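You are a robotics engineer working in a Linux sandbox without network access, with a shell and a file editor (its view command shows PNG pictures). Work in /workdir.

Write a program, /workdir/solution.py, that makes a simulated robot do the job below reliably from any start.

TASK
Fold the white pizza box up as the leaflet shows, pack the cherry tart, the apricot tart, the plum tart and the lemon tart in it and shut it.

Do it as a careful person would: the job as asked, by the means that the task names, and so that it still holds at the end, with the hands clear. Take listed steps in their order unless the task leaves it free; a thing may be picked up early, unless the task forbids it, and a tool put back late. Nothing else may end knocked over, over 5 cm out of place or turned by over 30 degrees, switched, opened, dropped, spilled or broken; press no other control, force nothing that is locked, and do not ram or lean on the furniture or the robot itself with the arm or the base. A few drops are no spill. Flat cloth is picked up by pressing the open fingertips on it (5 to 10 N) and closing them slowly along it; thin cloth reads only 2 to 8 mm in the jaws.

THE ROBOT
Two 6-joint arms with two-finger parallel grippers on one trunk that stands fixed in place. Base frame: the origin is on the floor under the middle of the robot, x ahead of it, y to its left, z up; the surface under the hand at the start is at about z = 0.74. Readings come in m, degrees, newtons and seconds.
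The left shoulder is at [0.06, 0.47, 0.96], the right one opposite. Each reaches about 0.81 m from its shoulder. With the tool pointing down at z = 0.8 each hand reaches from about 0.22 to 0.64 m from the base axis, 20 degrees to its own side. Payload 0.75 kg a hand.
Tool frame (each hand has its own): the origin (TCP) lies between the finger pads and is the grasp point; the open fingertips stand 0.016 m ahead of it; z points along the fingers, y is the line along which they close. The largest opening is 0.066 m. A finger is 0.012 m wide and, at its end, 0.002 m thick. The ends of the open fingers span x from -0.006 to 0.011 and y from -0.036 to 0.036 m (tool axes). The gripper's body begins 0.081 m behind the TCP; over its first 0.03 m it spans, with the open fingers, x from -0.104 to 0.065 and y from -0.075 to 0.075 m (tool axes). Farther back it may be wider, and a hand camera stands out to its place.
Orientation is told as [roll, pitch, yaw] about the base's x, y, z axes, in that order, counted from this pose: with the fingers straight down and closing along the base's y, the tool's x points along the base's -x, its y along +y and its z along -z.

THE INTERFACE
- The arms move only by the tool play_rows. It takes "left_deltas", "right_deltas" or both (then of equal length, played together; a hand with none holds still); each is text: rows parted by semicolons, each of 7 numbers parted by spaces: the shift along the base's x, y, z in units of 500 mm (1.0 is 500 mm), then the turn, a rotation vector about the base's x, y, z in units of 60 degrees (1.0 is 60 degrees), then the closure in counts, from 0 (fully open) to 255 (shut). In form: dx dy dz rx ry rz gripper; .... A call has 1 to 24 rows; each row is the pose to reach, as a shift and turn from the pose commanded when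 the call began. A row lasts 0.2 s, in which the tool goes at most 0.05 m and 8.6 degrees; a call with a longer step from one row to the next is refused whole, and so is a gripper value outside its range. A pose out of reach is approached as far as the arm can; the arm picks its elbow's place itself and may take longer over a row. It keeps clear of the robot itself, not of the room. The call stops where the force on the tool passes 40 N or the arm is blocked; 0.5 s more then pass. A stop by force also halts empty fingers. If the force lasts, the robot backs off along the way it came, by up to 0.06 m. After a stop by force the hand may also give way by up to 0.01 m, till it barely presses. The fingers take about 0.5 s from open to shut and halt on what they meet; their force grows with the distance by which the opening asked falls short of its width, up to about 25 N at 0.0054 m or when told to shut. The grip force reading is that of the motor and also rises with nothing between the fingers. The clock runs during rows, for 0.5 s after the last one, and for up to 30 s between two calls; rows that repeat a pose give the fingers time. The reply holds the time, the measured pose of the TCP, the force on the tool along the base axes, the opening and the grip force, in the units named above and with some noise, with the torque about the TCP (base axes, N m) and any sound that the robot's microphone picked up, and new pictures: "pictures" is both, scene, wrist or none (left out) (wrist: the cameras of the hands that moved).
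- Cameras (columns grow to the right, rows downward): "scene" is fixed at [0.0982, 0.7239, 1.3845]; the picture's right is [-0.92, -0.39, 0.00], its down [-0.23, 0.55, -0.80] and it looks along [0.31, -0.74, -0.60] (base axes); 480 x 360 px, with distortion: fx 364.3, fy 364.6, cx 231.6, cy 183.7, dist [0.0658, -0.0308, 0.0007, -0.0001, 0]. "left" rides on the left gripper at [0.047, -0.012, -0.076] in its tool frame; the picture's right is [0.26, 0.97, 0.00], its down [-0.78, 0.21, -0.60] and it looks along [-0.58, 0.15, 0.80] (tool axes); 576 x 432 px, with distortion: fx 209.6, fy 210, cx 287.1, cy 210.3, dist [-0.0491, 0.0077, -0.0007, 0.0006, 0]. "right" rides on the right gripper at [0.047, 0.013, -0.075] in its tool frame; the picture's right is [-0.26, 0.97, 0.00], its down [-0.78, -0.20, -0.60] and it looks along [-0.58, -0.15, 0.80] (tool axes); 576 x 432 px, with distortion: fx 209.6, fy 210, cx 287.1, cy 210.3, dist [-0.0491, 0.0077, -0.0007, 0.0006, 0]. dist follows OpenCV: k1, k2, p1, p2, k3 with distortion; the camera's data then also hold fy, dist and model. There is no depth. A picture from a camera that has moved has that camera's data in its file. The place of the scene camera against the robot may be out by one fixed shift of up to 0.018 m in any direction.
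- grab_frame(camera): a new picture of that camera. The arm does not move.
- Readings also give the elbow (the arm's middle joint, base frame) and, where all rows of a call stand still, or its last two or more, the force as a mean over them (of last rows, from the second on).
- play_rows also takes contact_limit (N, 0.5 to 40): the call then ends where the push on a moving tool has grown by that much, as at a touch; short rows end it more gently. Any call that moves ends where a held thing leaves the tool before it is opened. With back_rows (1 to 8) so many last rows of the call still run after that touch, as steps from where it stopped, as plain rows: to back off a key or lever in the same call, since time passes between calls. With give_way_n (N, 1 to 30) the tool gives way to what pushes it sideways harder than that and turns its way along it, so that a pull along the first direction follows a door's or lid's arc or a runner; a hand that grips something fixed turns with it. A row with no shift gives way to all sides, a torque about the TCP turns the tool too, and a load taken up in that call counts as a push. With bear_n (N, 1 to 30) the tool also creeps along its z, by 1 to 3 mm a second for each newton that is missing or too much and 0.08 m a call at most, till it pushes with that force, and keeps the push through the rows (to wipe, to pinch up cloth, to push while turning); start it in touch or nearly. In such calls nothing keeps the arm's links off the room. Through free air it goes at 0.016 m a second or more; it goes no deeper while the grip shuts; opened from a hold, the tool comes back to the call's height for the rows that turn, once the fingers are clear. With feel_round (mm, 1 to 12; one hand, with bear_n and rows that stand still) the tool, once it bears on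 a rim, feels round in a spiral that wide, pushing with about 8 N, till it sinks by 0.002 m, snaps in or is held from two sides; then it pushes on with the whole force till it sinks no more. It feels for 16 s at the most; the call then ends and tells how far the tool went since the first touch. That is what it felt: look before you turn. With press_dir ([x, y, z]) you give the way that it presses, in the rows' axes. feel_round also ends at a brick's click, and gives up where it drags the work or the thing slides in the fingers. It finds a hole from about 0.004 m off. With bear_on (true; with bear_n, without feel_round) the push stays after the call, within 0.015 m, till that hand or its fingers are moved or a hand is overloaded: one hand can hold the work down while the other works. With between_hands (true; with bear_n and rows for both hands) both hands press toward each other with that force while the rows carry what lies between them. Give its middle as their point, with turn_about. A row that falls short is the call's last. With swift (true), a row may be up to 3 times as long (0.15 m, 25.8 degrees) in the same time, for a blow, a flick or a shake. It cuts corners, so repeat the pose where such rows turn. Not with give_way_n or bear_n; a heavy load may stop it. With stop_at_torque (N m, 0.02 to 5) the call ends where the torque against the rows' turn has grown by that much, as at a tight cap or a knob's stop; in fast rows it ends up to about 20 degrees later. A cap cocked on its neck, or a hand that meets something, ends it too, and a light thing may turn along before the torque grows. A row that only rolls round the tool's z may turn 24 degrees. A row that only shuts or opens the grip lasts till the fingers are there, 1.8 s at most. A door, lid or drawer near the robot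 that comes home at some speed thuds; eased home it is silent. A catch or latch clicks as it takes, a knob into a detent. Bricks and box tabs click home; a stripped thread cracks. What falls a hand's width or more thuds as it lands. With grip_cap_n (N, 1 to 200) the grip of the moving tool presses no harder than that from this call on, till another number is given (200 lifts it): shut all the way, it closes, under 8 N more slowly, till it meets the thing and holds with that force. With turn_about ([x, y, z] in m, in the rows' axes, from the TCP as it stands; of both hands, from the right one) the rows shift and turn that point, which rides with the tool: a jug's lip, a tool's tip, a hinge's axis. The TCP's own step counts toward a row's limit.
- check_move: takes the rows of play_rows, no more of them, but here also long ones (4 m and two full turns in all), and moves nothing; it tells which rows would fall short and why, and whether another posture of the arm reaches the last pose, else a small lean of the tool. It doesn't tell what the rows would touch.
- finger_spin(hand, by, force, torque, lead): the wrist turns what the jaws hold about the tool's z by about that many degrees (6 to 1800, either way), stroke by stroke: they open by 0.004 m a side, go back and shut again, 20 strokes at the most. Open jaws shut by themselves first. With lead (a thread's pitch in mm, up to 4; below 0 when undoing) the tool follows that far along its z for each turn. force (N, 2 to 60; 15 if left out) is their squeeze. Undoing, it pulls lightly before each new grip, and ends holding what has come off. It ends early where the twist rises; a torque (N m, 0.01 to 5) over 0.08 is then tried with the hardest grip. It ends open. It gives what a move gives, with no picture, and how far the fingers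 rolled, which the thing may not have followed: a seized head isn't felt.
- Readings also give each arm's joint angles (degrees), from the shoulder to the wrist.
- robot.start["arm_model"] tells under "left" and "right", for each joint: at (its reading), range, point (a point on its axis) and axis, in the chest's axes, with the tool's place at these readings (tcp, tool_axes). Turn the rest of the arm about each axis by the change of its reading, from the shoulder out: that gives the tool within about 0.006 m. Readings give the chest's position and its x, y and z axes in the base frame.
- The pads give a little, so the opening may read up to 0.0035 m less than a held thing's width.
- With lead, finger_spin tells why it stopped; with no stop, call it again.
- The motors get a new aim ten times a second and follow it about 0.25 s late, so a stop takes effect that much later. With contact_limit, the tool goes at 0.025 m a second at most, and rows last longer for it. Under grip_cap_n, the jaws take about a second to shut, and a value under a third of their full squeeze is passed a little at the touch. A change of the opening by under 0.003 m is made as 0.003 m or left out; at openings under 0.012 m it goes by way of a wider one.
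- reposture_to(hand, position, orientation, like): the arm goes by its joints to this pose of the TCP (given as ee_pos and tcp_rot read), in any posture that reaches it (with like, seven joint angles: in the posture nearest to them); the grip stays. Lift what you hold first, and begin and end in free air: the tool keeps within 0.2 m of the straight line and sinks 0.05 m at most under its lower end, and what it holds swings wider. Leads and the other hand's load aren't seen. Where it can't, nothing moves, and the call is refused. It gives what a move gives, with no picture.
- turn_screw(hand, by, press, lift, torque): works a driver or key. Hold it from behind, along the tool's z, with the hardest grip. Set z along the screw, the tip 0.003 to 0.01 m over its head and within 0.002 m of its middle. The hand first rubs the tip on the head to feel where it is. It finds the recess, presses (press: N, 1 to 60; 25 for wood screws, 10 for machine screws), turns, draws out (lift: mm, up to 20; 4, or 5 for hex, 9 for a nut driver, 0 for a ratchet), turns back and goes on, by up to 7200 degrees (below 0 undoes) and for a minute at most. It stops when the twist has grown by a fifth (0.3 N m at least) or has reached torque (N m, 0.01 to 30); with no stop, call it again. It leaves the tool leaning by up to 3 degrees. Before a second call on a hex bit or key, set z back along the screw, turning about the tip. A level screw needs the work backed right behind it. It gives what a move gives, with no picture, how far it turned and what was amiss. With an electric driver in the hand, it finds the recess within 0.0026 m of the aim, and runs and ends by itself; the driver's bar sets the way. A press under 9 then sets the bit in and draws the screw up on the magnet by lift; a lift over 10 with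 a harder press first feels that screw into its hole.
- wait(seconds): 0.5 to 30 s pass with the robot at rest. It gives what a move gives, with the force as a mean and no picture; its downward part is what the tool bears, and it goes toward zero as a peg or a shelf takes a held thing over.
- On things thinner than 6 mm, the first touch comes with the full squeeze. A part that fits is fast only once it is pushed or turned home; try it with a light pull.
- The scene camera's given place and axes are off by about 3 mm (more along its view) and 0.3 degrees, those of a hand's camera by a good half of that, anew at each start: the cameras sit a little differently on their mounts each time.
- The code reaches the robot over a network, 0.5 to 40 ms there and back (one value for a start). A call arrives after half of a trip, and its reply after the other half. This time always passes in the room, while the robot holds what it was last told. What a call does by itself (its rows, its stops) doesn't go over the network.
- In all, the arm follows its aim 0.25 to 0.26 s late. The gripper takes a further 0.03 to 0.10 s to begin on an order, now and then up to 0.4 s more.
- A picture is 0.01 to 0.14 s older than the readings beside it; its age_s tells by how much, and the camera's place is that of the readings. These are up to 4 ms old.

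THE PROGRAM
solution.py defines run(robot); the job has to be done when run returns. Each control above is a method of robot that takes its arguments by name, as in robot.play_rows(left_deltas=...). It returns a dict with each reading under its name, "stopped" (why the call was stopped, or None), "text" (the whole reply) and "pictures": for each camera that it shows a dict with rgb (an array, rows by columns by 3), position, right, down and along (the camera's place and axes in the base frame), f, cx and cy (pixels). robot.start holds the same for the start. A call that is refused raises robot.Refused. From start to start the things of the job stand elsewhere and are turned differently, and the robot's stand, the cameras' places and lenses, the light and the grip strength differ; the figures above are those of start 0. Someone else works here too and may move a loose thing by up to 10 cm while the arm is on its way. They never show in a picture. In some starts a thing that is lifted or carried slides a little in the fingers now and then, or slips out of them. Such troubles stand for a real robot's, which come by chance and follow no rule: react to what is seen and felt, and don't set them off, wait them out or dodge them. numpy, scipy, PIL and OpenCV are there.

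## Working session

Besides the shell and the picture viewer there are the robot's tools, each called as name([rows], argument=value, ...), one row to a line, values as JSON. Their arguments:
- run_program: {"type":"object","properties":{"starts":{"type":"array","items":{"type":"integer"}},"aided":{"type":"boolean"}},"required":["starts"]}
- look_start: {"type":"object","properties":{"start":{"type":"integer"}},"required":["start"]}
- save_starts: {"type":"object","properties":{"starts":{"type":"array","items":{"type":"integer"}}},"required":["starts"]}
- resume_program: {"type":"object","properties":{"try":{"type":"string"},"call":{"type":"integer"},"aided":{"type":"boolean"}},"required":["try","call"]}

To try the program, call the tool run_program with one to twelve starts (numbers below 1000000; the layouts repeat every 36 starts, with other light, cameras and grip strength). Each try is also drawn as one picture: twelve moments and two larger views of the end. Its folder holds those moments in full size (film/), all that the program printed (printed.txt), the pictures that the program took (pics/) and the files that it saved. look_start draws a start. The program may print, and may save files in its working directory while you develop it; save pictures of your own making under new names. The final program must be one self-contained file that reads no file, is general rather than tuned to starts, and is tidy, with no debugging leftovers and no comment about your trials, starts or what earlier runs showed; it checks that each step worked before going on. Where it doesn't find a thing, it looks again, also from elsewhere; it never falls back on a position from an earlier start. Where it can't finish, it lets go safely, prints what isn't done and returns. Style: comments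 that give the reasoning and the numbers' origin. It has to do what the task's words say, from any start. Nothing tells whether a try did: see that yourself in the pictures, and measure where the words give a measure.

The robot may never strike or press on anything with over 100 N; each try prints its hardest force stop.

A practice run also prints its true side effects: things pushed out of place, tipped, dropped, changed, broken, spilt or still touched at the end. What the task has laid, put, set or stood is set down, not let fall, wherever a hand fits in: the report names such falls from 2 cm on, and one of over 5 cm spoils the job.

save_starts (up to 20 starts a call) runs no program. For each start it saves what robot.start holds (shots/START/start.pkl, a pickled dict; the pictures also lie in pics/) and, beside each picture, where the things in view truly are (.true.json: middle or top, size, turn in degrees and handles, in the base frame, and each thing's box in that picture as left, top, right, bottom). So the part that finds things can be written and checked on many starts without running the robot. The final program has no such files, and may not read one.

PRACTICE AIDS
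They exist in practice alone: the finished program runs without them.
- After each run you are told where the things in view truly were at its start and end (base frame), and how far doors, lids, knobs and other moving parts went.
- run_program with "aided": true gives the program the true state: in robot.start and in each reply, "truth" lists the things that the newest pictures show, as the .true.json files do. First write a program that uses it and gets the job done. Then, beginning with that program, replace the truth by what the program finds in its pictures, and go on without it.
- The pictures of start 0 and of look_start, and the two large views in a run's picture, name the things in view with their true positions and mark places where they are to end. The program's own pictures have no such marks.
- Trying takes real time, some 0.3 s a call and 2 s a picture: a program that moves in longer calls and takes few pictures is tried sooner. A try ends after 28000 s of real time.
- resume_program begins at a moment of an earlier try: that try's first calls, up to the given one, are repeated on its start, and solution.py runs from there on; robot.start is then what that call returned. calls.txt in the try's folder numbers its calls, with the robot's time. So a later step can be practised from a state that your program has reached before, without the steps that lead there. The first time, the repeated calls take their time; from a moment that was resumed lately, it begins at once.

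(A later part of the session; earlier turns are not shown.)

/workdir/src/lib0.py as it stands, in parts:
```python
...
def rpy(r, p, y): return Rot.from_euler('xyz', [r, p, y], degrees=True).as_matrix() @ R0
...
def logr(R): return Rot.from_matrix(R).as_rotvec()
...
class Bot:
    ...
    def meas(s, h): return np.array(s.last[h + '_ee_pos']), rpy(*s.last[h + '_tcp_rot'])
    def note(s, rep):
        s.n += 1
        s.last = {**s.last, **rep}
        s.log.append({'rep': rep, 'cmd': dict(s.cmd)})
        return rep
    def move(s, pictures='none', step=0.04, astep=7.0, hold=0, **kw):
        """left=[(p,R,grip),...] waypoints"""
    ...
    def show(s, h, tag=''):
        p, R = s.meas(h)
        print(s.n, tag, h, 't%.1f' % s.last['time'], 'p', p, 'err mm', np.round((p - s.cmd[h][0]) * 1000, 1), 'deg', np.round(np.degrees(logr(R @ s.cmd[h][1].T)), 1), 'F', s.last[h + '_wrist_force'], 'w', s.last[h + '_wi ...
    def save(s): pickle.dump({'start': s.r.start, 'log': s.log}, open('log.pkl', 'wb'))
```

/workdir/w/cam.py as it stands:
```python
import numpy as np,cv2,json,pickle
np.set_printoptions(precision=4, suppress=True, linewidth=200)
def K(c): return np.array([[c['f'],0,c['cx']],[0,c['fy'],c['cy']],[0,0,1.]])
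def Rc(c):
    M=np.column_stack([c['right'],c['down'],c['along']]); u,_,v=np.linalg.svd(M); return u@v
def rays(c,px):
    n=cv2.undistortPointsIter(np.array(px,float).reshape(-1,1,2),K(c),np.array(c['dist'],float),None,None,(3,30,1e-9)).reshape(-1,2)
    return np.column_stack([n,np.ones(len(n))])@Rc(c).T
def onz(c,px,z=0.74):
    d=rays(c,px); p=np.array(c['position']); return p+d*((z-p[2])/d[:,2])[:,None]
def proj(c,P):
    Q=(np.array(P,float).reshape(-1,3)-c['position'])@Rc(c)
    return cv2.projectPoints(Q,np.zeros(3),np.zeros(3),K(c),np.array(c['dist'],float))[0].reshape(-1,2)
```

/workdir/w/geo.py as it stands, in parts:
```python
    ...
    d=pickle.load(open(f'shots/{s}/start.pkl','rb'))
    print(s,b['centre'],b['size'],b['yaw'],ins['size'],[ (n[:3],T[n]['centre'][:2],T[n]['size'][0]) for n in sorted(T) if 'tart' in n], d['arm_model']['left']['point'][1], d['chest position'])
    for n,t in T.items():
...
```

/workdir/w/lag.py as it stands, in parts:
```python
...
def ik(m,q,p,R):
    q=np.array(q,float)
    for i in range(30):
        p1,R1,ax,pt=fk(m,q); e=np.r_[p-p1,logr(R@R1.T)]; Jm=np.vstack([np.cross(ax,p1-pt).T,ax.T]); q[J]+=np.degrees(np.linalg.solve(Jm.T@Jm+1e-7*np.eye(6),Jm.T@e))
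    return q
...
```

run_program(starts=[0])

```text
start 0: the program ran to its end; ended at 43 s after 44 calls; force stops 0; side effects: none; picture: runs/006_start0/film.png
truly, at the start (base frame, m): white pizza box middle [0.393, 0.02, 0.741], turned 28.0 degrees; cherry tart middle [0.42, 0.368, 0.751], turned 51.0 degrees; white pizza box inside top [0.392, 0.022, 0.743], turned 28.0 degrees; apricot tart middle [0.357, -0.462, 0.751], turned -123.0 degrees; plum tart middle [0.512, 0.344, 0.751], turned -88.0 degrees; lemon tart middle [0.501, -0.327, 0.751], turned -112.0 degrees; white pizza box right back ear middle [0.437, 0.181, 0.741], turned to 0.0 degrees (shut 90.0, open 0.0); white pizza box back wall middle [0.336, 0.127, 0.741], turned to -0.0 degrees (shut 90.0, open 0.0); white pizza box left front ear middle [0.349, -0.142, 0.741], turned to -0.0 degrees (shut 90.0, open 0.0); white pizza box left side middle [0.291, -0.034, 0.741], turned to 0.0 degrees (shut 90.0, open 0.0); white pizza box right lid wing middle [0.372, 0.281, 0.741], turned to 0.0 degrees (shut 90.0, open 0.0); white pizza box lid middle [0.281, 0.228, 0.741], turned to 0.0 degrees (shut 90.0, open 0.0); white pizza box right side middle [0.495, 0.075, 0.741], turned to 0.0 degrees (shut 90.0, open 0.0); white pizza box front wall middle [0.45, -0.086, 0.741], turned to -0.0 degrees (shut 90.0, open 0.0); white pizza box wall top middle [0.463, -0.11, 0.741], turned to -0.0 degrees (shut 90.0, open 0.0); white pizza box inner wall middle [0.476, -0.134, 0.741], turned to 0.0 degrees (shut 90.0, open 0.0)
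truly, at the end (base frame, m): white pizza box middle [0.394, 0.019, 0.741], turned 28.0 degrees; cherry tart middle [0.42, 0.368, 0.751], turned 51.0 degrees; white pizza box inside top [0.393, 0.021, 0.743], turned 28.0 degrees; apricot tart middle [0.357, -0.462, 0.751], turned -123.0 degrees; plum tart middle [0.512, 0.344, 0.751], turned -88.0 degrees; lemon tart middle [0.501, -0.327, 0.751], turned -112.0 degrees; white pizza box right back ear middle [0.438, 0.18, 0.742], turned to 0.5 degrees (shut 90.0, open 0.0); white pizza box back wall middle [0.336, 0.126, 0.741], turned to 0.0 degrees (shut 90.0, open 0.0); white pizza box right side middle [0.495, 0.074, 0.742], turned to 0.1 degrees (shut 90.0, open 0.0); white pizza box right lid wing middle [0.373, 0.28, 0.742], turned to 0.0 degrees (shut 90.0, open 0.0); white pizza box lid middle [0.282, 0.227, 0.741], turned to -0.0 degrees (shut 90.0, open 0.0); white pizza box left back ear middle [0.235, 0.07, 0.742], turned to 0.1 degrees (shut 90.0, open 0.0); white pizza box left side middle [0.292, -0.035, 0.742], turned to 0.0 degrees (shut 90.0, open 0.0); white pizza box right front ear middle [0.553, -0.034, 0.742], turned to -0.0 degrees (shut 90.0, open 0.0); white pizza box front wall middle [0.451, -0.087, 0.742], turned to 0.0 degrees (shut 90.0, open 0.0); white pizza box left lid wing middle [0.187, 0.18, 0.741], turned to -0.0 degrees (shut 90.0, open 0.0)
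truly, parts that move: white pizza box right back ear turns from 90 (shut) to 0 (open) degrees: 0 at the start, 0 to 0.5 on the way, 0.5 at the end; white pizza box back wall turns from 90 (shut) to 0 (open) degrees: -0 at the start, -0 to 0.3 on the way, 0 at the end; white pizza box left front ear turns from 90 (shut) to 0 (open) degrees: -0 at the start, -0 to -0 on the way, -0 at the end; white pizza box left side turns from 90 (shut) to 0 (open) degrees: 0 at the start, 0 to 0 on the way, 0 at the end; white pizza box right lid wing turns from 90 (shut) to 0 (open) degrees: 0 at the start, 0 to 0 on the way, 0 at the end; white pizza box lid turns from 90 (shut) to 0 (open) degrees: 0 at the start, -0.2 to 0 on the way, -0 at the end; white pizza box right side turns from 90 (shut) to 0 (open) degrees: 0 at the start, 0 to 0.1 on the way, 0.1 at the end; white pizza box front wall turns from 90 (shut) to 0 (open) degrees: -0 at the start, -0 to 0.1 on the way, 0 at the end
```

```bash
cd /workdir && R=$(ls -d runs/* | tail -1); python3 - $R <<'E'
import sys; sys.path.insert(0,'w'); sys.path.insert(0,'src')
from lib0 import *
exec(open('w/err.py').read().split("out=pickle")[0]); exec(open('w/lag.py').read().split('[0])\n')[1].split('for s in')[0])
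D=pickle.load(open(sys.argv[1]+'/log.pkl','rb')); h='left'; m=D['start']['arm_model'][h]; pq=None
for k,e in enumerate(D['log']):
    r=e['rep']; p,R=e['cmd'][h]; q=ik(m,r[h+'_joint angles'],np.array(r[h+'_ee_pos']),rpy(*r[h+'_tcp_rot'])); qc=ik(m,q,p,R)
    if pq is not None: print(k+1,(p*1000).round(0),'e',((r[h+'_ee_pos']-p)*1000).round(1),'dqc',(qc-pq)[J].round(1)[:3],'lag',(q-qc)[J].round(2),r[h+'_wrist_force'],r['time'])
    pq=qc
E
grep -v '^[0-9]' $R/out.txt | grep -v '^left_\|^right_'
```

```text
2 [400. 100. 830.] e [0.7 0.6 8. ] dqc [0.  2.5 1.7] lag [-0.1  -1.05  0.26 -0.03  0.23 -0.09] [3.2, -3.4, 4.9] 3.1
3 [400. 100. 833.] e [0.6 0.7 4.5] dqc [-0.  -0.3 -0.1] lag [-0.1  -0.77  0.48 -0.03 -0.27 -0.09] [-4.8, 6.4, 1.9] 3.8
4 [400. 100. 836.] e [-0.3  1.8  1.3] dqc [-0.  -0.3 -0.2] lag [-0.14 -0.53  0.71  0.07 -0.39 -0.17] [1.3, -1.0, 2.1] 4.7
5 [400. 100. 839.] e [-0.4  1.8 -1.8] dqc [-0.  -0.3 -0.2] lag [-0.1  -0.23  0.81 -0.01 -0.72 -0.1 ] [3.0, -3.2, 0.1] 5.4
6 [400. 100. 842.] e [-1.   2.3 -4.9] dqc [-0.  -0.3 -0.2] lag [-0.09 -0.03  1.08  0.   -1.05 -0.09] [1.7, -0.4, -2.1] 6.1
7 [400. 100. 845.] e [-2.4  3.7 -7.6] dqc [-0.  -0.2 -0.2] lag [-0.06  0.15  1.32 -0.06 -0.97 -0.04] [-1.7, 3.5, -3.3] 6.9
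8 [400. 100. 848.] e [ -3.5   4.6 -10.6] dqc [-0.  -0.2 -0.2] lag [-0.05  0.41  1.47 -0.04 -0.96 -0.04] [-4.0, 5.3, -5.1] 7.6
9 [400. 100. 845.] e [-3.5  4.5 -7.4] dqc [0.  0.2 0.2] lag [-0.04  0.16  1.26 -0.04 -0.5  -0.03] [-0.3, 0.9, -1.6] 8.3
10 [400. 100. 842.] e [-2.6  3.9 -4. ] dqc [0.  0.2 0.2] lag [-0.07 -0.11  1.04 -0.05 -0.29 -0.05] [2.1, -0.9, 0.0] 9.1
11 [400. 100. 839.] e [-1.2  2.4 -1. ] dqc [0.  0.3 0.2] lag [-0.08 -0.39  0.94  0.   -0.54 -0.09] [6.0, -6.4, 2.7] 9.8
12 [400. 100. 836.] e [-0.9  1.6  1.4] dqc [0.  0.3 0.2] lag [-0.04 -0.63  0.87 -0.01 -0.52 -0.04] [7.7, -7.7, 3.5] 10.5
13 [400. 100. 833.] e [0.1 1.  4.2] dqc [0.  0.3 0.2] lag [-0.08 -0.85  0.69 -0.03 -0.4  -0.07] [3.8, -5.5, 5.0] 11.3
14 [400. 100. 830.] e [0.  0.4 6.2] dqc [0.  0.3 0.1] lag [-0.02 -1.14  0.8  -0.04 -0.51 -0.  ] [3.9, -4.2, 5.4] 12.0
15 [430. 100. 830.] e [-4.8  1.9  1.5] dqc [-2.4  4.  -7.5] lag [ 0.23 -1.37  2.26 -0.   -1.32  0.33] [-14.0, 14.4, 0.2] 12.8
16 [427. 100. 830.] e [-1.3  1.5  1.4] dqc [ 0.2 -0.4  0.8] lag [-0.01 -0.81  1.22 -0.   -0.84 -0.01] [-2.9, 2.9, 1.1] 13.5
17 [424. 100. 830.] e [-0.2  2.  -0.1] dqc [ 0.2 -0.4  0.8] lag [-0.14 -0.4   0.77 -0.   -0.51 -0.14] [8.6, -8.5, 2.3] 14.2
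18 [421. 100. 830.] e [-0.5  3.3 -3.9] dqc [ 0.2 -0.4  0.8] lag [-0.19  0.05  0.73 -0.07 -0.42 -0.16] [10.1, -9.8, 0.6] 15.0
19 [418. 100. 830.] e [-2.2  4.6 -8.6] dqc [ 0.2 -0.4  0.8] lag [-0.16  0.44  0.99 -0.06 -0.5  -0.14] [12.5, -13.0, -1.3] 15.7
20 [415. 100. 830.] e [ -2.5   4.6 -11.6] dqc [ 0.2 -0.4  0.8] lag [-0.14  0.86  0.83 -0.05 -0.49 -0.12] [14.5, -14.9, -2.7] 16.4
21 [415. 130. 830.] e [ -4.1   1.5 -11.9] dqc [-2.4 -3.9  7.3] lag [ 0.22  1.2   0.36 -0.03 -0.29  0.22] [13.9, -14.2, -4.1] 17.2
22 [415. 127. 830.] e [ -4.2   5.2 -11.9] dqc [ 0.3  0.4 -0.7] lag [-0.09  0.73  1.23 -0.03 -0.68 -0.08] [2.7, -2.6, -5.5] 17.9
23 [415. 124. 830.] e [-3.3  5.9 -9.9] dqc [ 0.2  0.4 -0.7] lag [-0.22  0.38  1.43 -0.02 -0.82 -0.21] [-5.9, 7.6, -4.6] 18.6
24 [415. 121. 830.] e [-3.6  5.4 -7.3] dqc [ 0.2  0.4 -0.7] lag [-0.15 -0.03  1.62 -0.01 -0.88 -0.25] [-7.4, 8.3, -4.2] 19.4
25 [415. 118. 830.] e [-2.5  5.4 -4.4] dqc [ 0.2  0.4 -0.7] lag [-0.21 -0.39  1.66 -0.08 -0.92 -0.27] [-9.2, 10.2, -3.5] 20.1
26 [415. 115. 830.] e [-2.3  4.6 -1.4] dqc [ 0.2  0.4 -0.7] lag [-0.16 -0.81  1.8  -0.08 -1.06 -0.22] [-10.5, 12.0, -1.0] 20.9
27 [415. 115. 830.] e [-2.2  4.3 -1.2] dqc [-0. -0. -0.] lag [-0.14 -0.78  1.69 -0.08 -0.99 -0.21] [-10.7, 11.5, -1.8] 21.6
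28 [415. 115. 775.] e [1.4 0.6 6.4] dqc [0.  5.4 1.6] lag [-0.13 -1.06  0.65 -0.08 -0.37 -0.19] [3.5, -4.4, 6.0] 22.9
29 [415. 115. 771.] e [1.  0.8 7.1] dqc [0.  0.4 0. ] lag [-0.12 -1.21  0.8  -0.08 -0.36 -0.18] [4.0, -3.5, 4.8] 24.1
30 [415. 115. 767.] e [0.7 1.  7. ] dqc [0.  0.4 0. ] lag [-0.11 -1.27  0.93 -0.08 -0.45 -0.17] [3.7, -3.7, 4.8] 25.2
31 [415. 115. 763.] e [0.3 1.4 6.7] dqc [0.  0.5 0. ] lag [-0.11 -1.25  0.98 -0.08 -0.36 -0.17] [4.1, -2.7, 4.7] 26.3
32 [415. 115. 759.] e [0.3 1.4 6.5] dqc [0.  0.5 0. ] lag [-0.11 -1.24  1.   -0.08 -0.4  -0.16] [3.0, -2.4, 3.8] 27.5
33 [415. 115. 755.] e [0.5 1.4 6.8] dqc [ 0.   0.5 -0. ] lag [-0.13 -1.33  1.13 -0.08 -0.58 -0.18] [2.5, -3.3, 5.1] 28.6
34 [415. 115. 751.] e [-0.2  0.7  7.1] dqc [ 0.   0.5 -0. ] lag [-0.01 -1.37  1.15 -0.09 -0.56 -0.07] [4.1, -2.5, 4.2] 29.7
35 [415. 115. 747.] e [-0.2  0.9  9.5] dqc [ 0.   0.5 -0. ] lag [-0.   -1.72  1.31 -0.17 -0.43 -0.  ] [4.0, -3.3, 10.5] 30.9
36 [415. 115. 743.] e [-0.   0.8 13.4] dqc [ 0.   0.5 -0. ] lag [-0.04 -2.19  1.36 -0.09 -0.09 -0.09] [0.2, 0.0, 15.8] 32.0
37 [415. 115. 739.] e [ 0.3  0.5 17.3] dqc [ 0.   0.5 -0.1] lag [-0.04 -2.67  1.43 -0.08  0.18 -0.09] [-3.6, 3.2, 20.8] 33.1
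38 [415. 115. 735.] e [ 0.7 -0.1 21.5] dqc [ 0.   0.5 -0.1] lag [ 0.01 -3.19  1.51 -0.17  0.4   0.  ] [-9.8, 10.5, 25.4] 34.3
39 [415. 115. 731.] e [ 1.8 -1.  25.3] dqc [ 0.   0.5 -0.1] lag [-0.04 -3.62  1.52 -0.08  0.47 -0.1 ] [-10.9, 11.5, 28.7] 35.4
40 [415. 115. 790.] e [ -6.3   7.  -16.3] dqc [-0.  -6.7 -0. ] lag [-0.03  1.12  1.49 -0.09 -0.98 -0.09] [0.1, -0.8, -7.0] 36.4
41 [415. 115. 740.] e [-2.1  2.7 26.2] dqc [0.  5.6 0.2] lag [-0.02 -3.66  1.35 -0.09  2.24 -0.07] [2.8, -2.1, -2.9] 38.4
42 [413. 118. 786.] e [ -4.8   4.6 -10.8] dqc [-0.  -5.8  1. ] lag [ 0.07  1.14  0.23 -0.17  0.47  0.05] [-1.8, 1.5, -7.4] 39.1
43 [413. 118. 786.] e [  1.3  -1.1 -29.5] dqc [ 0. -0.  0.] lag [ 0.01  3.27  0.23 -0.08 -4.   -0.04] [-5.9, 7.0, 12.3] 41.9
44 [413. 118. 826.] e [ -4.4   4.6 -58. ] dqc [-0.  -3.9 -1.2] lag [ 0.04  5.93  1.43 -0.17 -5.52  0.02] [-0.8, 1.3, -7.6] 42.8
STOPPED stopped in row 2 (left hand): the force on the tool changed by as much as was asked; the commanded pose now lies on the row's line, as far along as the tool got
time: 38.4
time: 41.9
```

```bash
cd /workdir
cat > src/a_arm.py <<'E'
import numpy as np
import cv2
from scipy.ndimage import gaussian_filter1d, map_coordinates
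from scipy.spatial.transform import Rotation

MM = 0.001
DEG = np.pi / 180
UP = np.array([0.0, 0.0, 1.0])
HANDS = ("left", "right")
TABLE = 0.74                            # height of the work surface
DOWNWARD = np.diag([-1.0, 1.0, -1.0])   # tool axes at roll = pitch = yaw = 0
JOINTS = [0, 1, 3, 4, 5, 6]             # the third of the seven readings is a dummy


def unit(v):
    return np.asarray(v, float) / np.linalg.norm(v)


def skew(v):
    return np.array([[0, -v[2], v[1]], [v[2], 0, -v[0]], [-v[1], v[0], 0]])


def turn(v):
    """Rotation matrix of a rotation vector."""
    angle = np.sqrt(v[0] ** 2 + v[1] ** 2 + v[2] ** 2)
    k = skew(v) / max(angle, 1e-12)
    return np.eye(3) + np.sin(angle) * k + (1 - np.cos(angle)) * k @ k


def turn_of(R):
    return Rotation.from_matrix(R).as_rotvec()


def tool_axes(reading):
    return Rotation.from_euler("xyz", reading, degrees=True).as_matrix() @ DOWNWARD


class Chain:
    """Kinematics of one arm; joint angles are in radians."""

    def __init__(self, model, chest):
        self.axis = [unit(model["axis"][j]) for j in JOINTS]
        self.point = [np.add(model["point"][j], chest) for j in JOINTS]
        self.zero = np.radians(model["at"])[JOINTS]
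        self.limits = np.radians(model["range"])[JOINTS]
        self.tcp = np.add(model["tcp"], chest)
        self.tool = Rotation.from_matrix(np.transpose(model["tool_axes"])).as_matrix()

    def forward(self, q):
        """TCP, tool axes, and each joint's axis and place."""
        R, t, axes, points = np.eye(3), np.zeros(3), [], []
        for axis, point, angle in zip(self.axis, self.point, q - self.zero):
            axes.append(R @ axis)
            points.append(R @ point + t)
            R = R @ turn(axis * angle)
            t = points[-1] - R @ point
        return R @ self.tcp + t, R @ self.tool, np.array(axes), np.array(points)

    def inverse(self, p, R, q):
        """Joint angles near q for a pose, and by how much they miss it (m)."""
        q = np.array(q, float)
        for _ in range(40):
            p1, R1, axes, points = self.forward(q)
            error = np.r_[p - p1, 0.2 * turn_of(R @ R1.T)]
            if np.abs(error).max() < 2e-6:
                break
            J = np.vstack([np.cross(axes, p1 - points).T, 0.2 * axes.T])
            step = np.linalg.solve(J.T @ J + 1e-6 * np.eye(6), J.T @ error)
            q = np.clip(q + step / max(1.0, np.abs(step).max() / 0.3), *self.limits.T)
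        return q, np.linalg.norm(error)
E
cat > src/e1.py <<'E'
import sys
def run(robot):
    sys.stdout=open('out.txt','w',buffering=1)
    b = Bot(robot); rng=np.random.default_rng(int(robot.start['left_ee_pos'][0]*1e4)); data=[]
    park={'left':np.array([0.28,0.42,1.0]),'right':np.array([0.28,-0.42,1.0])}
    b.move(left=[(park['left'],rpy(0,0,0),0)],right=[(park['right'],rpy(0,0,0),0)])
    for h,sg in (('left',1),('right',-1)):
        ch=Chain(robot.start['arm_model'][h],robot.start['chest position']); q=np.radians(b.last[h+'_joint angles'])[JOINTS]; n=0
        while n<16:
            R=rpy(rng.uniform(-10,45)*-sg,rng.uniform(-30,30),rng.uniform(-110,20)*sg); p=np.array([rng.uniform(.3,.52),sg*rng.uniform(-.15,.4),rng.uniform(.82,.9)])
            q1,e=ch.inverse(p,R,q)
            if e>1e-4 or q1[2]<35*DEG or q1[4]<25*DEG or q1[4]>110*DEG or abs(q1[3])>100*DEG or abs(q1[5])>150*DEG: continue
            n+=1; d=rng.choice([-1,1],6)*2.0*DEG*np.array([.5,1.2,1.2,1,1,1])
            b.move(**{h:[(*ch.forward(q+(q1-q)*t)[:2],0) for t in (.25,.5,.75,1)]})
            for k in (1,-1):
                qs=[q1+k*d*t for t in (-.5,0,.33,.66,1)]
                r=b.move(**{h:[(*ch.forward(x)[:2],0) for x in qs]})
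                qm,e=ch.inverse(*b.meas(h),qs[-1]); data.append((h,qs[-1],np.sign(k*d),qm-qs[-1],ch))
                if 'reach' in r['text'] or r['stopped']: print(r['text'])
            q=qs[-1]
        r=b.note(robot.reposture_to(hand=h,position=list(park[h]),orientation=[0,0,0])); b.cmd[h]=(park[h],rpy(0,0,0)); b.show(h,'repost'); print(r['text'][:200])
        for dz in (-.04,0): b.move(**{h:[(park[h]+[0,0,dz],rpy(0,0,0),0)]}); b.show(h)
    pickle.dump([(h,q,s,l,ch.forward(q)) for h,q,s,l,ch in data],open('lag.pkl','wb'))
    b.save()
E
cat src/lib0.py src/a_arm.py src/e1.py > solution.py
```

```text
(no output)
```

run_program(starts=[1,2])

```text
start 1: the program ran to its end; ended at 205 s after 103 calls; force stops 0; side effects: none; picture: runs/007_start1/film.png
truly, at the start (base frame, m): white pizza box middle [0.447, 0.033, 0.741], turned -12.0 degrees; cherry tart middle [0.525, 0.468, 0.751], turned 136.0 degrees; white pizza box inside top [0.447, 0.035, 0.743], turned -12.0 degrees; apricot tart middle [0.426, -0.368, 0.751], turned -85.0 degrees; plum tart middle [0.664, 0.479, 0.751], turned 150.0 degrees; lemon tart middle [0.674, -0.166, 0.751], turned -100.0 degrees; white pizza box left front ear middle [0.309, -0.062, 0.741], turned to -0.0 degrees (shut 90.0, open 0.0); white pizza box wall top middle [0.416, -0.112, 0.741], turned to -0.0 degrees (shut 90.0, open 0.0); white pizza box front wall middle [0.422, -0.085, 0.741], turned to -0.0 degrees (shut 90.0, open 0.0); white pizza box inner wall middle [0.411, -0.138, 0.741], turned to 0.0 degrees (shut 90.0, open 0.0); white pizza box left side middle [0.334, 0.057, 0.741], turned to 0.0 degrees (shut 90.0, open 0.0); white pizza box right front ear middle [0.535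, -0.111, 0.741], turned to -0.0 degrees (shut 90.0, open 0.0); white pizza box left back ear middle [0.359, 0.175, 0.741], turned to 0.0 degrees (shut 90.0, open 0.0); white pizza box left lid wing middle [0.393, 0.29, 0.741], turned to 0.0 degrees (shut 90.0, open 0.0); white pizza box right side middle [0.56, 0.009, 0.741], turned to 0.0 degrees (shut 90.0, open 0.0); white pizza box back wall middle [0.472, 0.151, 0.741], turned to -0.0 degrees (shut 90.0, open 0.0)
truly, at the end (base frame, m): white pizza box middle [0.447, 0.033, 0.741], turned -12.0 degrees; cherry tart middle [0.525, 0.468, 0.751], turned 136.0 degrees; white pizza box inside top [0.447, 0.035, 0.743], turned -12.0 degrees; apricot tart middle [0.426, -0.368, 0.751], turned -85.0 degrees; plum tart middle [0.664, 0.479, 0.751], turned 150.0 degrees; lemon tart middle [0.674, -0.166, 0.751], turned -100.0 degrees; white pizza box left lid wing middle [0.393, 0.29, 0.741], turned to 0.0 degrees (shut 90.0, open 0.0); white pizza box lid flap middle [0.519, 0.373, 0.741], turned to 0.0 degrees (shut 90.0, open 0.0); white pizza box left back ear middle [0.359, 0.175, 0.741], turned to 0.0 degrees (shut 90.0, open 0.0); white pizza box lid middle [0.496, 0.264, 0.741], turned to 0.0 degrees (shut 90.0, open 0.0); white pizza box inner wall middle [0.411, -0.138, 0.741], turned to 0.0 degrees (shut 90.0, open 0.0); white pizza box back wall middle [0.472, 0.151, 0.741], turned to -0.0 degrees (shut 90.0, open 0.0); white pizza box wall top middle [0.416, -0.112, 0.741], turned to -0.0 degrees (shut 90.0, open 0.0); white pizza box left front ear middle [0.309, -0.062, 0.741], turned to -0.0 degrees (shut 90.0, open 0.0); white pizza box front wall middle [0.422, -0.085, 0.741], turned to -0.0 degrees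 (shut 90.0, open 0.0); white pizza box left side middle [0.334, 0.057, 0.741], turned to 0.0 degrees (shut 90.0, open 0.0)
truly, parts that move: white pizza box left front ear turns from 90 (shut) to 0 (open) degrees: -0 at the start, -0 to -0 on the way, -0 at the end; white pizza box wall top turns from 90 (shut) to 0 (open) degrees: -0 at the start, -0 to -0 on the way, -0 at the end; white pizza box front wall turns from 90 (shut) to 0 (open) degrees: -0 at the start, -0 to -0 on the way, -0 at the end; white pizza box inner wall turns from 90 (shut) to 0 (open) degrees: 0 at the start, 0 to 0 on the way, 0 at the end; white pizza box left side turns from 90 (shut) to 0 (open) degrees: 0 at the start, 0 to 0 on the way, 0 at the end; white pizza box right front ear turns from 90 (shut) to 0 (open) degrees: -0 at the start, -0 to -0 on the way, -0 at the end; white pizza box left back ear turns from 90 (shut) to 0 (open) degrees: 0 at the start, 0 to 0 on the way, 0 at the end; white pizza box left lid wing turns from 90 (shut) to 0 (open) degrees: 0 at the start, 0 to 0 on the way, 0 at the end

start 2: the program ran to its end; ended at 196 s after 103 calls; force stops 0; side effects: none; picture: runs/007_start2/film.png
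truly, at the start (base frame, m): white pizza box middle [0.36, -0.073, 0.741], turned -30.0 degrees; cherry tart middle [0.381, 0.299, 0.751], turned -134.0 degrees; white pizza box inside top [0.361, -0.071, 0.743], turned -30.0 degrees; apricot tart middle [0.424, -0.364, 0.751], turned -151.0 degrees; plum tart middle [0.563, 0.415, 0.751], turned 55.0 degrees; lemon tart middle [0.577, -0.313, 0.751], turned 36.0 degrees; white pizza box right front ear middle [0.398, -0.237, 0.741], turned to -0.0 degrees (shut 90.0, open 0.0); white pizza box front wall middle [0.299, -0.177, 0.741], turned to -0.0 degrees (shut 90.0, open 0.0); white pizza box wall top middle [0.285, -0.201, 0.741], turned to -0.0 degrees (shut 90.0, open 0.0); white pizza box inner wall middle [0.271, -0.224, 0.741], turned to 0.0 degrees (shut 90.0, open 0.0); white pizza box left back ear middle [0.321, 0.089, 0.741], turned to 0.0 degrees (shut 90.0, open 0.0); white pizza box right side middle [0.459, -0.131, 0.741], turned to 0.0 degrees (shut 90.0, open 0.0); white pizza box back wall middle [0.421, 0.032, 0.741], turned to -0.0 degrees (shut 90.0, open 0.0); white pizza box left lid wing middle [0.389, 0.187, 0.741], turned to 0.0 degrees (shut 90.0, open 0.0); white pizza box left side middle [0.26, -0.014, 0.741], turned to 0.0 degrees (shut 90.0, open 0.0); white pizza box lid middle [0.479, 0.131, 0.741], turned to 0.0 degrees (shut 90.0, open 0.0)
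truly, at the end (base frame, m): white pizza box middle [0.36, -0.073, 0.741], turned -30.0 degrees; cherry tart middle [0.381, 0.299, 0.751], turned -134.0 degrees; white pizza box inside top [0.361, -0.071, 0.743], turned -30.0 degrees; apricot tart middle [0.424, -0.364, 0.751], turned -151.0 degrees; plum tart middle [0.563, 0.415, 0.751], turned 55.0 degrees; lemon tart middle [0.577, -0.313, 0.751], turned 36.0 degrees; white pizza box inner wall middle [0.271, -0.224, 0.741], turned to 0.0 degrees (shut 90.0, open 0.0); white pizza box right front ear middle [0.398, -0.237, 0.741], turned to -0.0 degrees (shut 90.0, open 0.0); white pizza box wall top middle [0.285, -0.201, 0.741], turned to -0.0 degrees (shut 90.0, open 0.0); white pizza box front wall middle [0.299, -0.177, 0.741], turned to -0.0 degrees (shut 90.0, open 0.0); white pizza box left lid wing middle [0.389, 0.187, 0.741], turned to 0.0 degrees (shut 90.0, open 0.0); white pizza box left front ear middle [0.198, -0.12, 0.741], turned to -0.0 degrees (shut 90.0, open 0.0); white pizza box lid flap middle [0.535, 0.227, 0.741], turned to 0.0 degrees (shut 90.0, open 0.0); white pizza box left back ear middle [0.321, 0.089, 0.741], turned to 0.0 degrees (shut 90.0, open 0.0); white pizza box right side middle [0.459, -0.131, 0.741], turned to 0.0 degrees (shut 90.0, open 0.0); white pizza box lid middle [0.479, 0.131, 0.741], turned to 0.0 degrees (shut 90.0, open 0.0)
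truly, parts that move: white pizza box right front ear turns from 90 (shut) to 0 (open) degrees: -0 at the start, -0 to -0 on the way, -0 at the end; white pizza box front wall turns from 90 (shut) to 0 (open) degrees: -0 at the start, -0 to -0 on the way, -0 at the end; white pizza box wall top turns from 90 (shut) to 0 (open) degrees: -0 at the start, -0 to -0 on the way, -0 at the end; white pizza box inner wall turns from 90 (shut) to 0 (open) degrees: 0 at the start, 0 to 0 on the way, 0 at the end; white pizza box left back ear turns from 90 (shut) to 0 (open) degrees: 0 at the start, 0 to 0 on the way, 0 at the end; white pizza box right side turns from 90 (shut) to 0 (open) degrees: 0 at the start, 0 to 0 on the way, 0 at the end; white pizza box back wall turns from 90 (shut) to 0 (open) degrees: -0 at the start, -0 to -0 on the way, -0 at the end; white pizza box left lid wing turns from 90 (shut) to 0 (open) degrees: 0 at the start, 0 to 0 on the way, 0 at the end
```

```bash
cd /workdir && cat > w/lag2.py <<'E'
import pickle,glob,numpy as np
np.set_printoptions(precision=2,suppress=True,linewidth=200)
for f in sorted(glob.glob('runs/007*/lag.pkl')):
    D=pickle.load(open(f,'rb'))
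    for h in ('left','right'):
        d=[x for x in D if x[0]==h]; print(f,h)
        for j in range(6):
            g=np.array([np.cross(p-R[:,2]*0.12-pt[j],[0,0,-1])@ax[j] for _,_,_,_,(p,R,ax,pt) in d]); s=np.array([x[2][j] for x in d]); y=np.degrees([x[3][j] for x in d])
            A=np.column_stack([1+0*g,g,-s,-s*abs(g)]); z=np.linalg.solve(A.T@A+np.diag([1e-6,1e-4,1e-6,1e-4]),A.T@y); print('  ',j,z,'sd %.2f'%np.std(y-A@z),'g',g.mean().round(2),g.std().round(2),'mean',y.mean().round(2),(-y*s).mean().round(2))
E
python3 w/lag2.py; cut -c1-200 runs/007_start1/out.txt | grep -v '^left_\|^right_\|^time'
```

```text
runs/007_start1/lag.pkl left
   0 [-0.29  0.    0.2   0.  ] sd 0.21 g 0.0 0.0 mean -0.29 0.2
   1 [-0.3   1.16  0.43  1.66] sd 0.35 g 0.43 0.06 mean 0.2 1.15
   2 [-1.48  9.32  0.19  0.86] sd 0.62 g 0.24 0.04 mean 0.76 0.49
   3 [ 0.84 11.33  0.16  3.2 ] sd 0.54 g -0.01 0.02 mean 0.7 0.24
   4 [ -0.13 -15.47   0.33  -1.37] sd 0.79 g -0.01 0.02 mean 0.09 0.24
   5 [-0.49  1.58  0.2  -0.37] sd 0.71 g 0.0 0.0 mean -0.49 0.2
runs/007_start1/lag.pkl right
   0 [-0.19  0.    0.18  0.  ] sd 0.29 g 0.0 0.0 mean -0.19 0.18
   1 [-0.51  1.62  0.7   1.11] sd 0.49 g 0.49 0.08 mean 0.28 1.24
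   2 [-2.25  9.8   0.3  -0.27] sd 0.82 g 0.27 0.04 mean 0.36 0.32
   3 [ 0.55  6.34  0.26 -8.04] sd 0.82 g -0.0 0.02 mean 0.53 0.16
   4 [  0.5  -23.01   0.2    6.34] sd 1.12 g -0.0 0.03 mean 0.54 0.28
   5 [-0.38  0.47  0.17 -0.15] sd 0.76 g 0.0 0.0 mean -0.38 0.17
runs/007_start2/lag.pkl left
   0 [-0.39  0.    0.16  0.  ] sd 0.35 g 0.0 0.0 mean -0.39 0.16
   1 [-0.98  2.65  0.33  1.95] sd 0.55 g 0.46 0.09 mean 0.23 1.22
   2 [-2.6  11.3   0.67 -1.9 ] sd 0.84 g 0.26 0.04 mean 0.34 0.3
   3 [ 1.2  18.78  0.09  2.65] sd 0.81 g -0.02 0.01 mean 0.81 0.16
   4 [  1.03 -27.03  -0.24  23.07] sd 1.15 g -0.0 0.03 mean 1.04 0.2
   5 [-0.49 -1.9   0.24  1.28] sd 1.01 g -0.0 0.0 mean -0.49 0.24
runs/007_start2/lag.pkl right
   0 [-0.25  0.    0.21  0.  ] sd 0.26 g 0.0 0.0 mean -0.25 0.21
   1 [-1.42  3.86  0.26  2.2 ] sd 0.33 g 0.43 0.07 mean 0.24 1.2
   2 [-2.29 11.11 -0.15  1.99] sd 0.56 g 0.25 0.03 mean 0.54 0.46
   3 [ 0.65 -2.88  0.28 -0.48] sd 0.58 g -0.01 0.02 mean 0.68 0.26
   4 [ 0.18 -5.12  0.06  6.44] sd 0.74 g -0.01 0.02 mean 0.21 0.15
   5 [-0.49  0.17  0.13  0.22] sd 0.68 g -0.0 0.0 mean -0.49 0.13
50 repost left t100.6 p [0.2825 0.4191 0.9955] err mm [ 2.5 -0.9 -4.5] deg [ 0.4  0.9 -0.5] F [11.5, -3.4, 2.2] w 0.0659 q [13.1, -22.8, 0.0, 125.2, -0.2, 78.6, 12.6]
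51  left t101.5 p [0.2799 0.4196 0.9621] err mm [-0.1 -0.4  2.1] deg [ 0.2  0.1 -0.4] F [1.0, -1.7, 7.5] w 0.0659 q [13.1, -22.0, 0.0, 131.2, -0.1, 71.0, 12.7]
52  left t102.4 p [0.2769 0.4202 0.9898] err mm [ -3.1   0.2 -10.2] deg [ 0.6  1.9 -0.3] F [-0.1, -2.0, -9.1] w 0.0659 q [13.0, -22.9, 0.0, 126.4, -0.1, 78.5, 12.7]
101 repost right t203.6 p [ 0.2801 -0.42    0.9961] err mm [ 0.1  0.  -3.9] deg [-0.   1.3  0.2] F [11.0, 1.1, 3.6] w 0.0659 q [12.6, -23.1, 0.0, 125.3, 0.3, 79.0, 12.2]
102  right t204.5 p [ 0.2794 -0.4202  0.9612] err mm [-0.6 -0.2  1.2] deg [ 0.2 -0.1  0.2] F [0.0, 1.5, 5.9] w 0.0659 q [12.6, -22.3, 0.0, 131.6, 0.2, 70.6, 12.3]
103  right t205.4 p [ 0.2772 -0.421   0.9903] err mm [-2.8 -1.  -9.7] deg [-0.1  1.6  0.2] F [1.6, -0.5, -7.3] w 0.0659 q [12.6, -23.3, 0.0, 126.6, 0.2, 78.3, 12.3]
```

```bash
cd /workdir && cat > w/lag2.py <<'E'
import pickle,glob,numpy as np
np.set_printoptions(precision=2,suppress=True,linewidth=200)
for f in sorted(glob.glob('runs/007*/lag.pkl')):
    D=pickle.load(open(f,'rb')); S=pickle.load(open(f.replace('lag','log'),'rb'))['start']
    for h in ('left','right'):
        d=[x for x in D if x[0]==h]; A=[];Y=[]
        for _,q,s,l,(p,R,ax,pt) in d:
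            g=np.array([np.cross(p-R[:,2]*0.12-pt[j],[0,0,-1])@ax[j] for j in range(6)])
            Ji=np.linalg.inv(np.vstack([np.cross(ax,p-pt).T,ax.T])); off=Ji@np.block([[np.eye(3)*1e-3*57.3,np.zeros((3,3))],[np.zeros((3,3)),R]])
            A.append(np.hstack([off,np.diag(g),np.diag(-s),np.diag(-s*abs(g))])); Y.append(np.degrees(l))
        A=np.vstack(A);Y=np.hstack(Y); z=np.linalg.solve(A.T@A+1e-4*np.eye(24),A.T@Y); r=(Y-A@z).reshape(-1,6)
        print(h,'start rot',S[h+'_tcp_rot'],'off',z[:6],'sag',z[6:12],'\n    f',z[12:18],'fg',z[18:],'sd',r.std(0))
E
python3 w/lag2.py
```

```text
left start rot [0.5, 0.5, -0.1] off [-0.36  0.2   6.51  0.75 -0.81 -0.06] sag [0.   2.85 1.43 5.21 2.52 0.14] 
    f [0.2  0.58 0.16 0.2  0.25 0.18] fg [ 0.    1.22  1.4   1.92  0.22 -0.14] sd [0.05 0.09 0.12 0.1  0.15 0.14]
right start rot [-0.6, 0.4, 0.0] off [-0.09  0.14 10.3  -1.04 -0.75 -0.05] sag [ 0.    3.13  0.69  4.47  0.57 -0.03] 
    f [0.17 0.49 0.78 0.22 0.26 0.21] fg [ 0.    1.34 -1.6  -4.52  0.3  -0.07] sd [0.07 0.11 0.22 0.17 0.18 0.18]
left start rot [0.6, 0.5, -0.1] off [-0.59  0.47 10.32  1.18 -0.78 -0.17] sag [ 0.    3.02  0.98 10.83  3.95 -0.39] 
    f [0.16 0.53 0.41 0.11 0.15 0.21] fg [ 0.    1.34 -0.06  1.57  4.49  0.26] sd [0.08 0.13 0.19 0.17 0.16 0.19]
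right start rot [-0.4, 0.4, 0.1] off [ 0.23  0.53  7.9  -0.69 -0.95 -0.02] sag [ 0.    3.16  1.2   5.44  0.66 -0.06] 
    f [0.2  0.2  0.44 0.21 0.15 0.18] fg [0.   2.23 0.04 1.53 2.16 0.07] sd [0.08 0.14 0.23 0.14 0.19 0.2 ]
```

```bash
cd /workdir
cat > w/tips.py <<'E'
import sys; sys.path.insert(0,'w'); sys.path.insert(0,'src')
from cam import *
from lib0 import *
for h in ('left','right'):
  G=[];ims=[]
  for s in range(36):
    r=pickle.load(open(f'shots/{s}/start.pkl','rb')); c=dict(r['pictures'][h]); p=np.array(r[h+'_ee_pos']); R=rpy(*r[h+'_tcp_rot'])
    c['position']=R.T@(c['position']-p)
    for n in ('right','down','along'): c[n]=R.T@c[n]
    G.append(np.r_[c['position']*1000,np.degrees(logr(Rc(c))),c['f'],c['cx'],c['cy'],c['dist'][0]])
    if s<8:
        X,Z=np.meshgrid(np.arange(-15,25,.25),np.arange(30,-10,-.25)); row=[]
        for y in (33,-33):
            uv=proj(c,np.column_stack([X.ravel(),0*X.ravel()+y,Z.ravel()])/1000).astype(np.float32)
            im=cv2.remap(c['rgb'][:,:,::-1].copy(),uv[:,0].reshape(X.shape),uv[:,1].reshape(X.shape),cv2.INTER_CUBIC); im=(255*(im/255.)**.5).astype(np.uint8)
            for x in (-6,0,11): cv2.circle(im,(int((x+15)*4),56),2,(0,0,255),-1)
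            row.append(im)
        ims.append(np.vstack(row))
  print(h,np.mean(G,0),np.std(G,0)); cv2.imwrite(f'w/{h}.png',np.hstack(ims))
cv2.imwrite('w/b.png',np.vstack([cv2.imread('w/left.png'),cv2.imread('w/right.png')]))
E
python3 w/tips.py
```

```text
left [ 47.1617 -12.4407 -74.3452 -31.1536 -23.9717  72.4307 209.6    287.1    210.3     -0.0491] [0.5402 0.7291 0.2232 0.0582 0.0629 0.0592 0.     0.     0.     0.    ]
right [ 47.0978  12.4877 -74.8898 -25.6722 -33.368  100.7745 209.6    287.1    210.3     -0.0491] [0.5082 0.4568 0.1577 0.0682 0.0571 0.0617 0.     0.     0.     0.    ]
```

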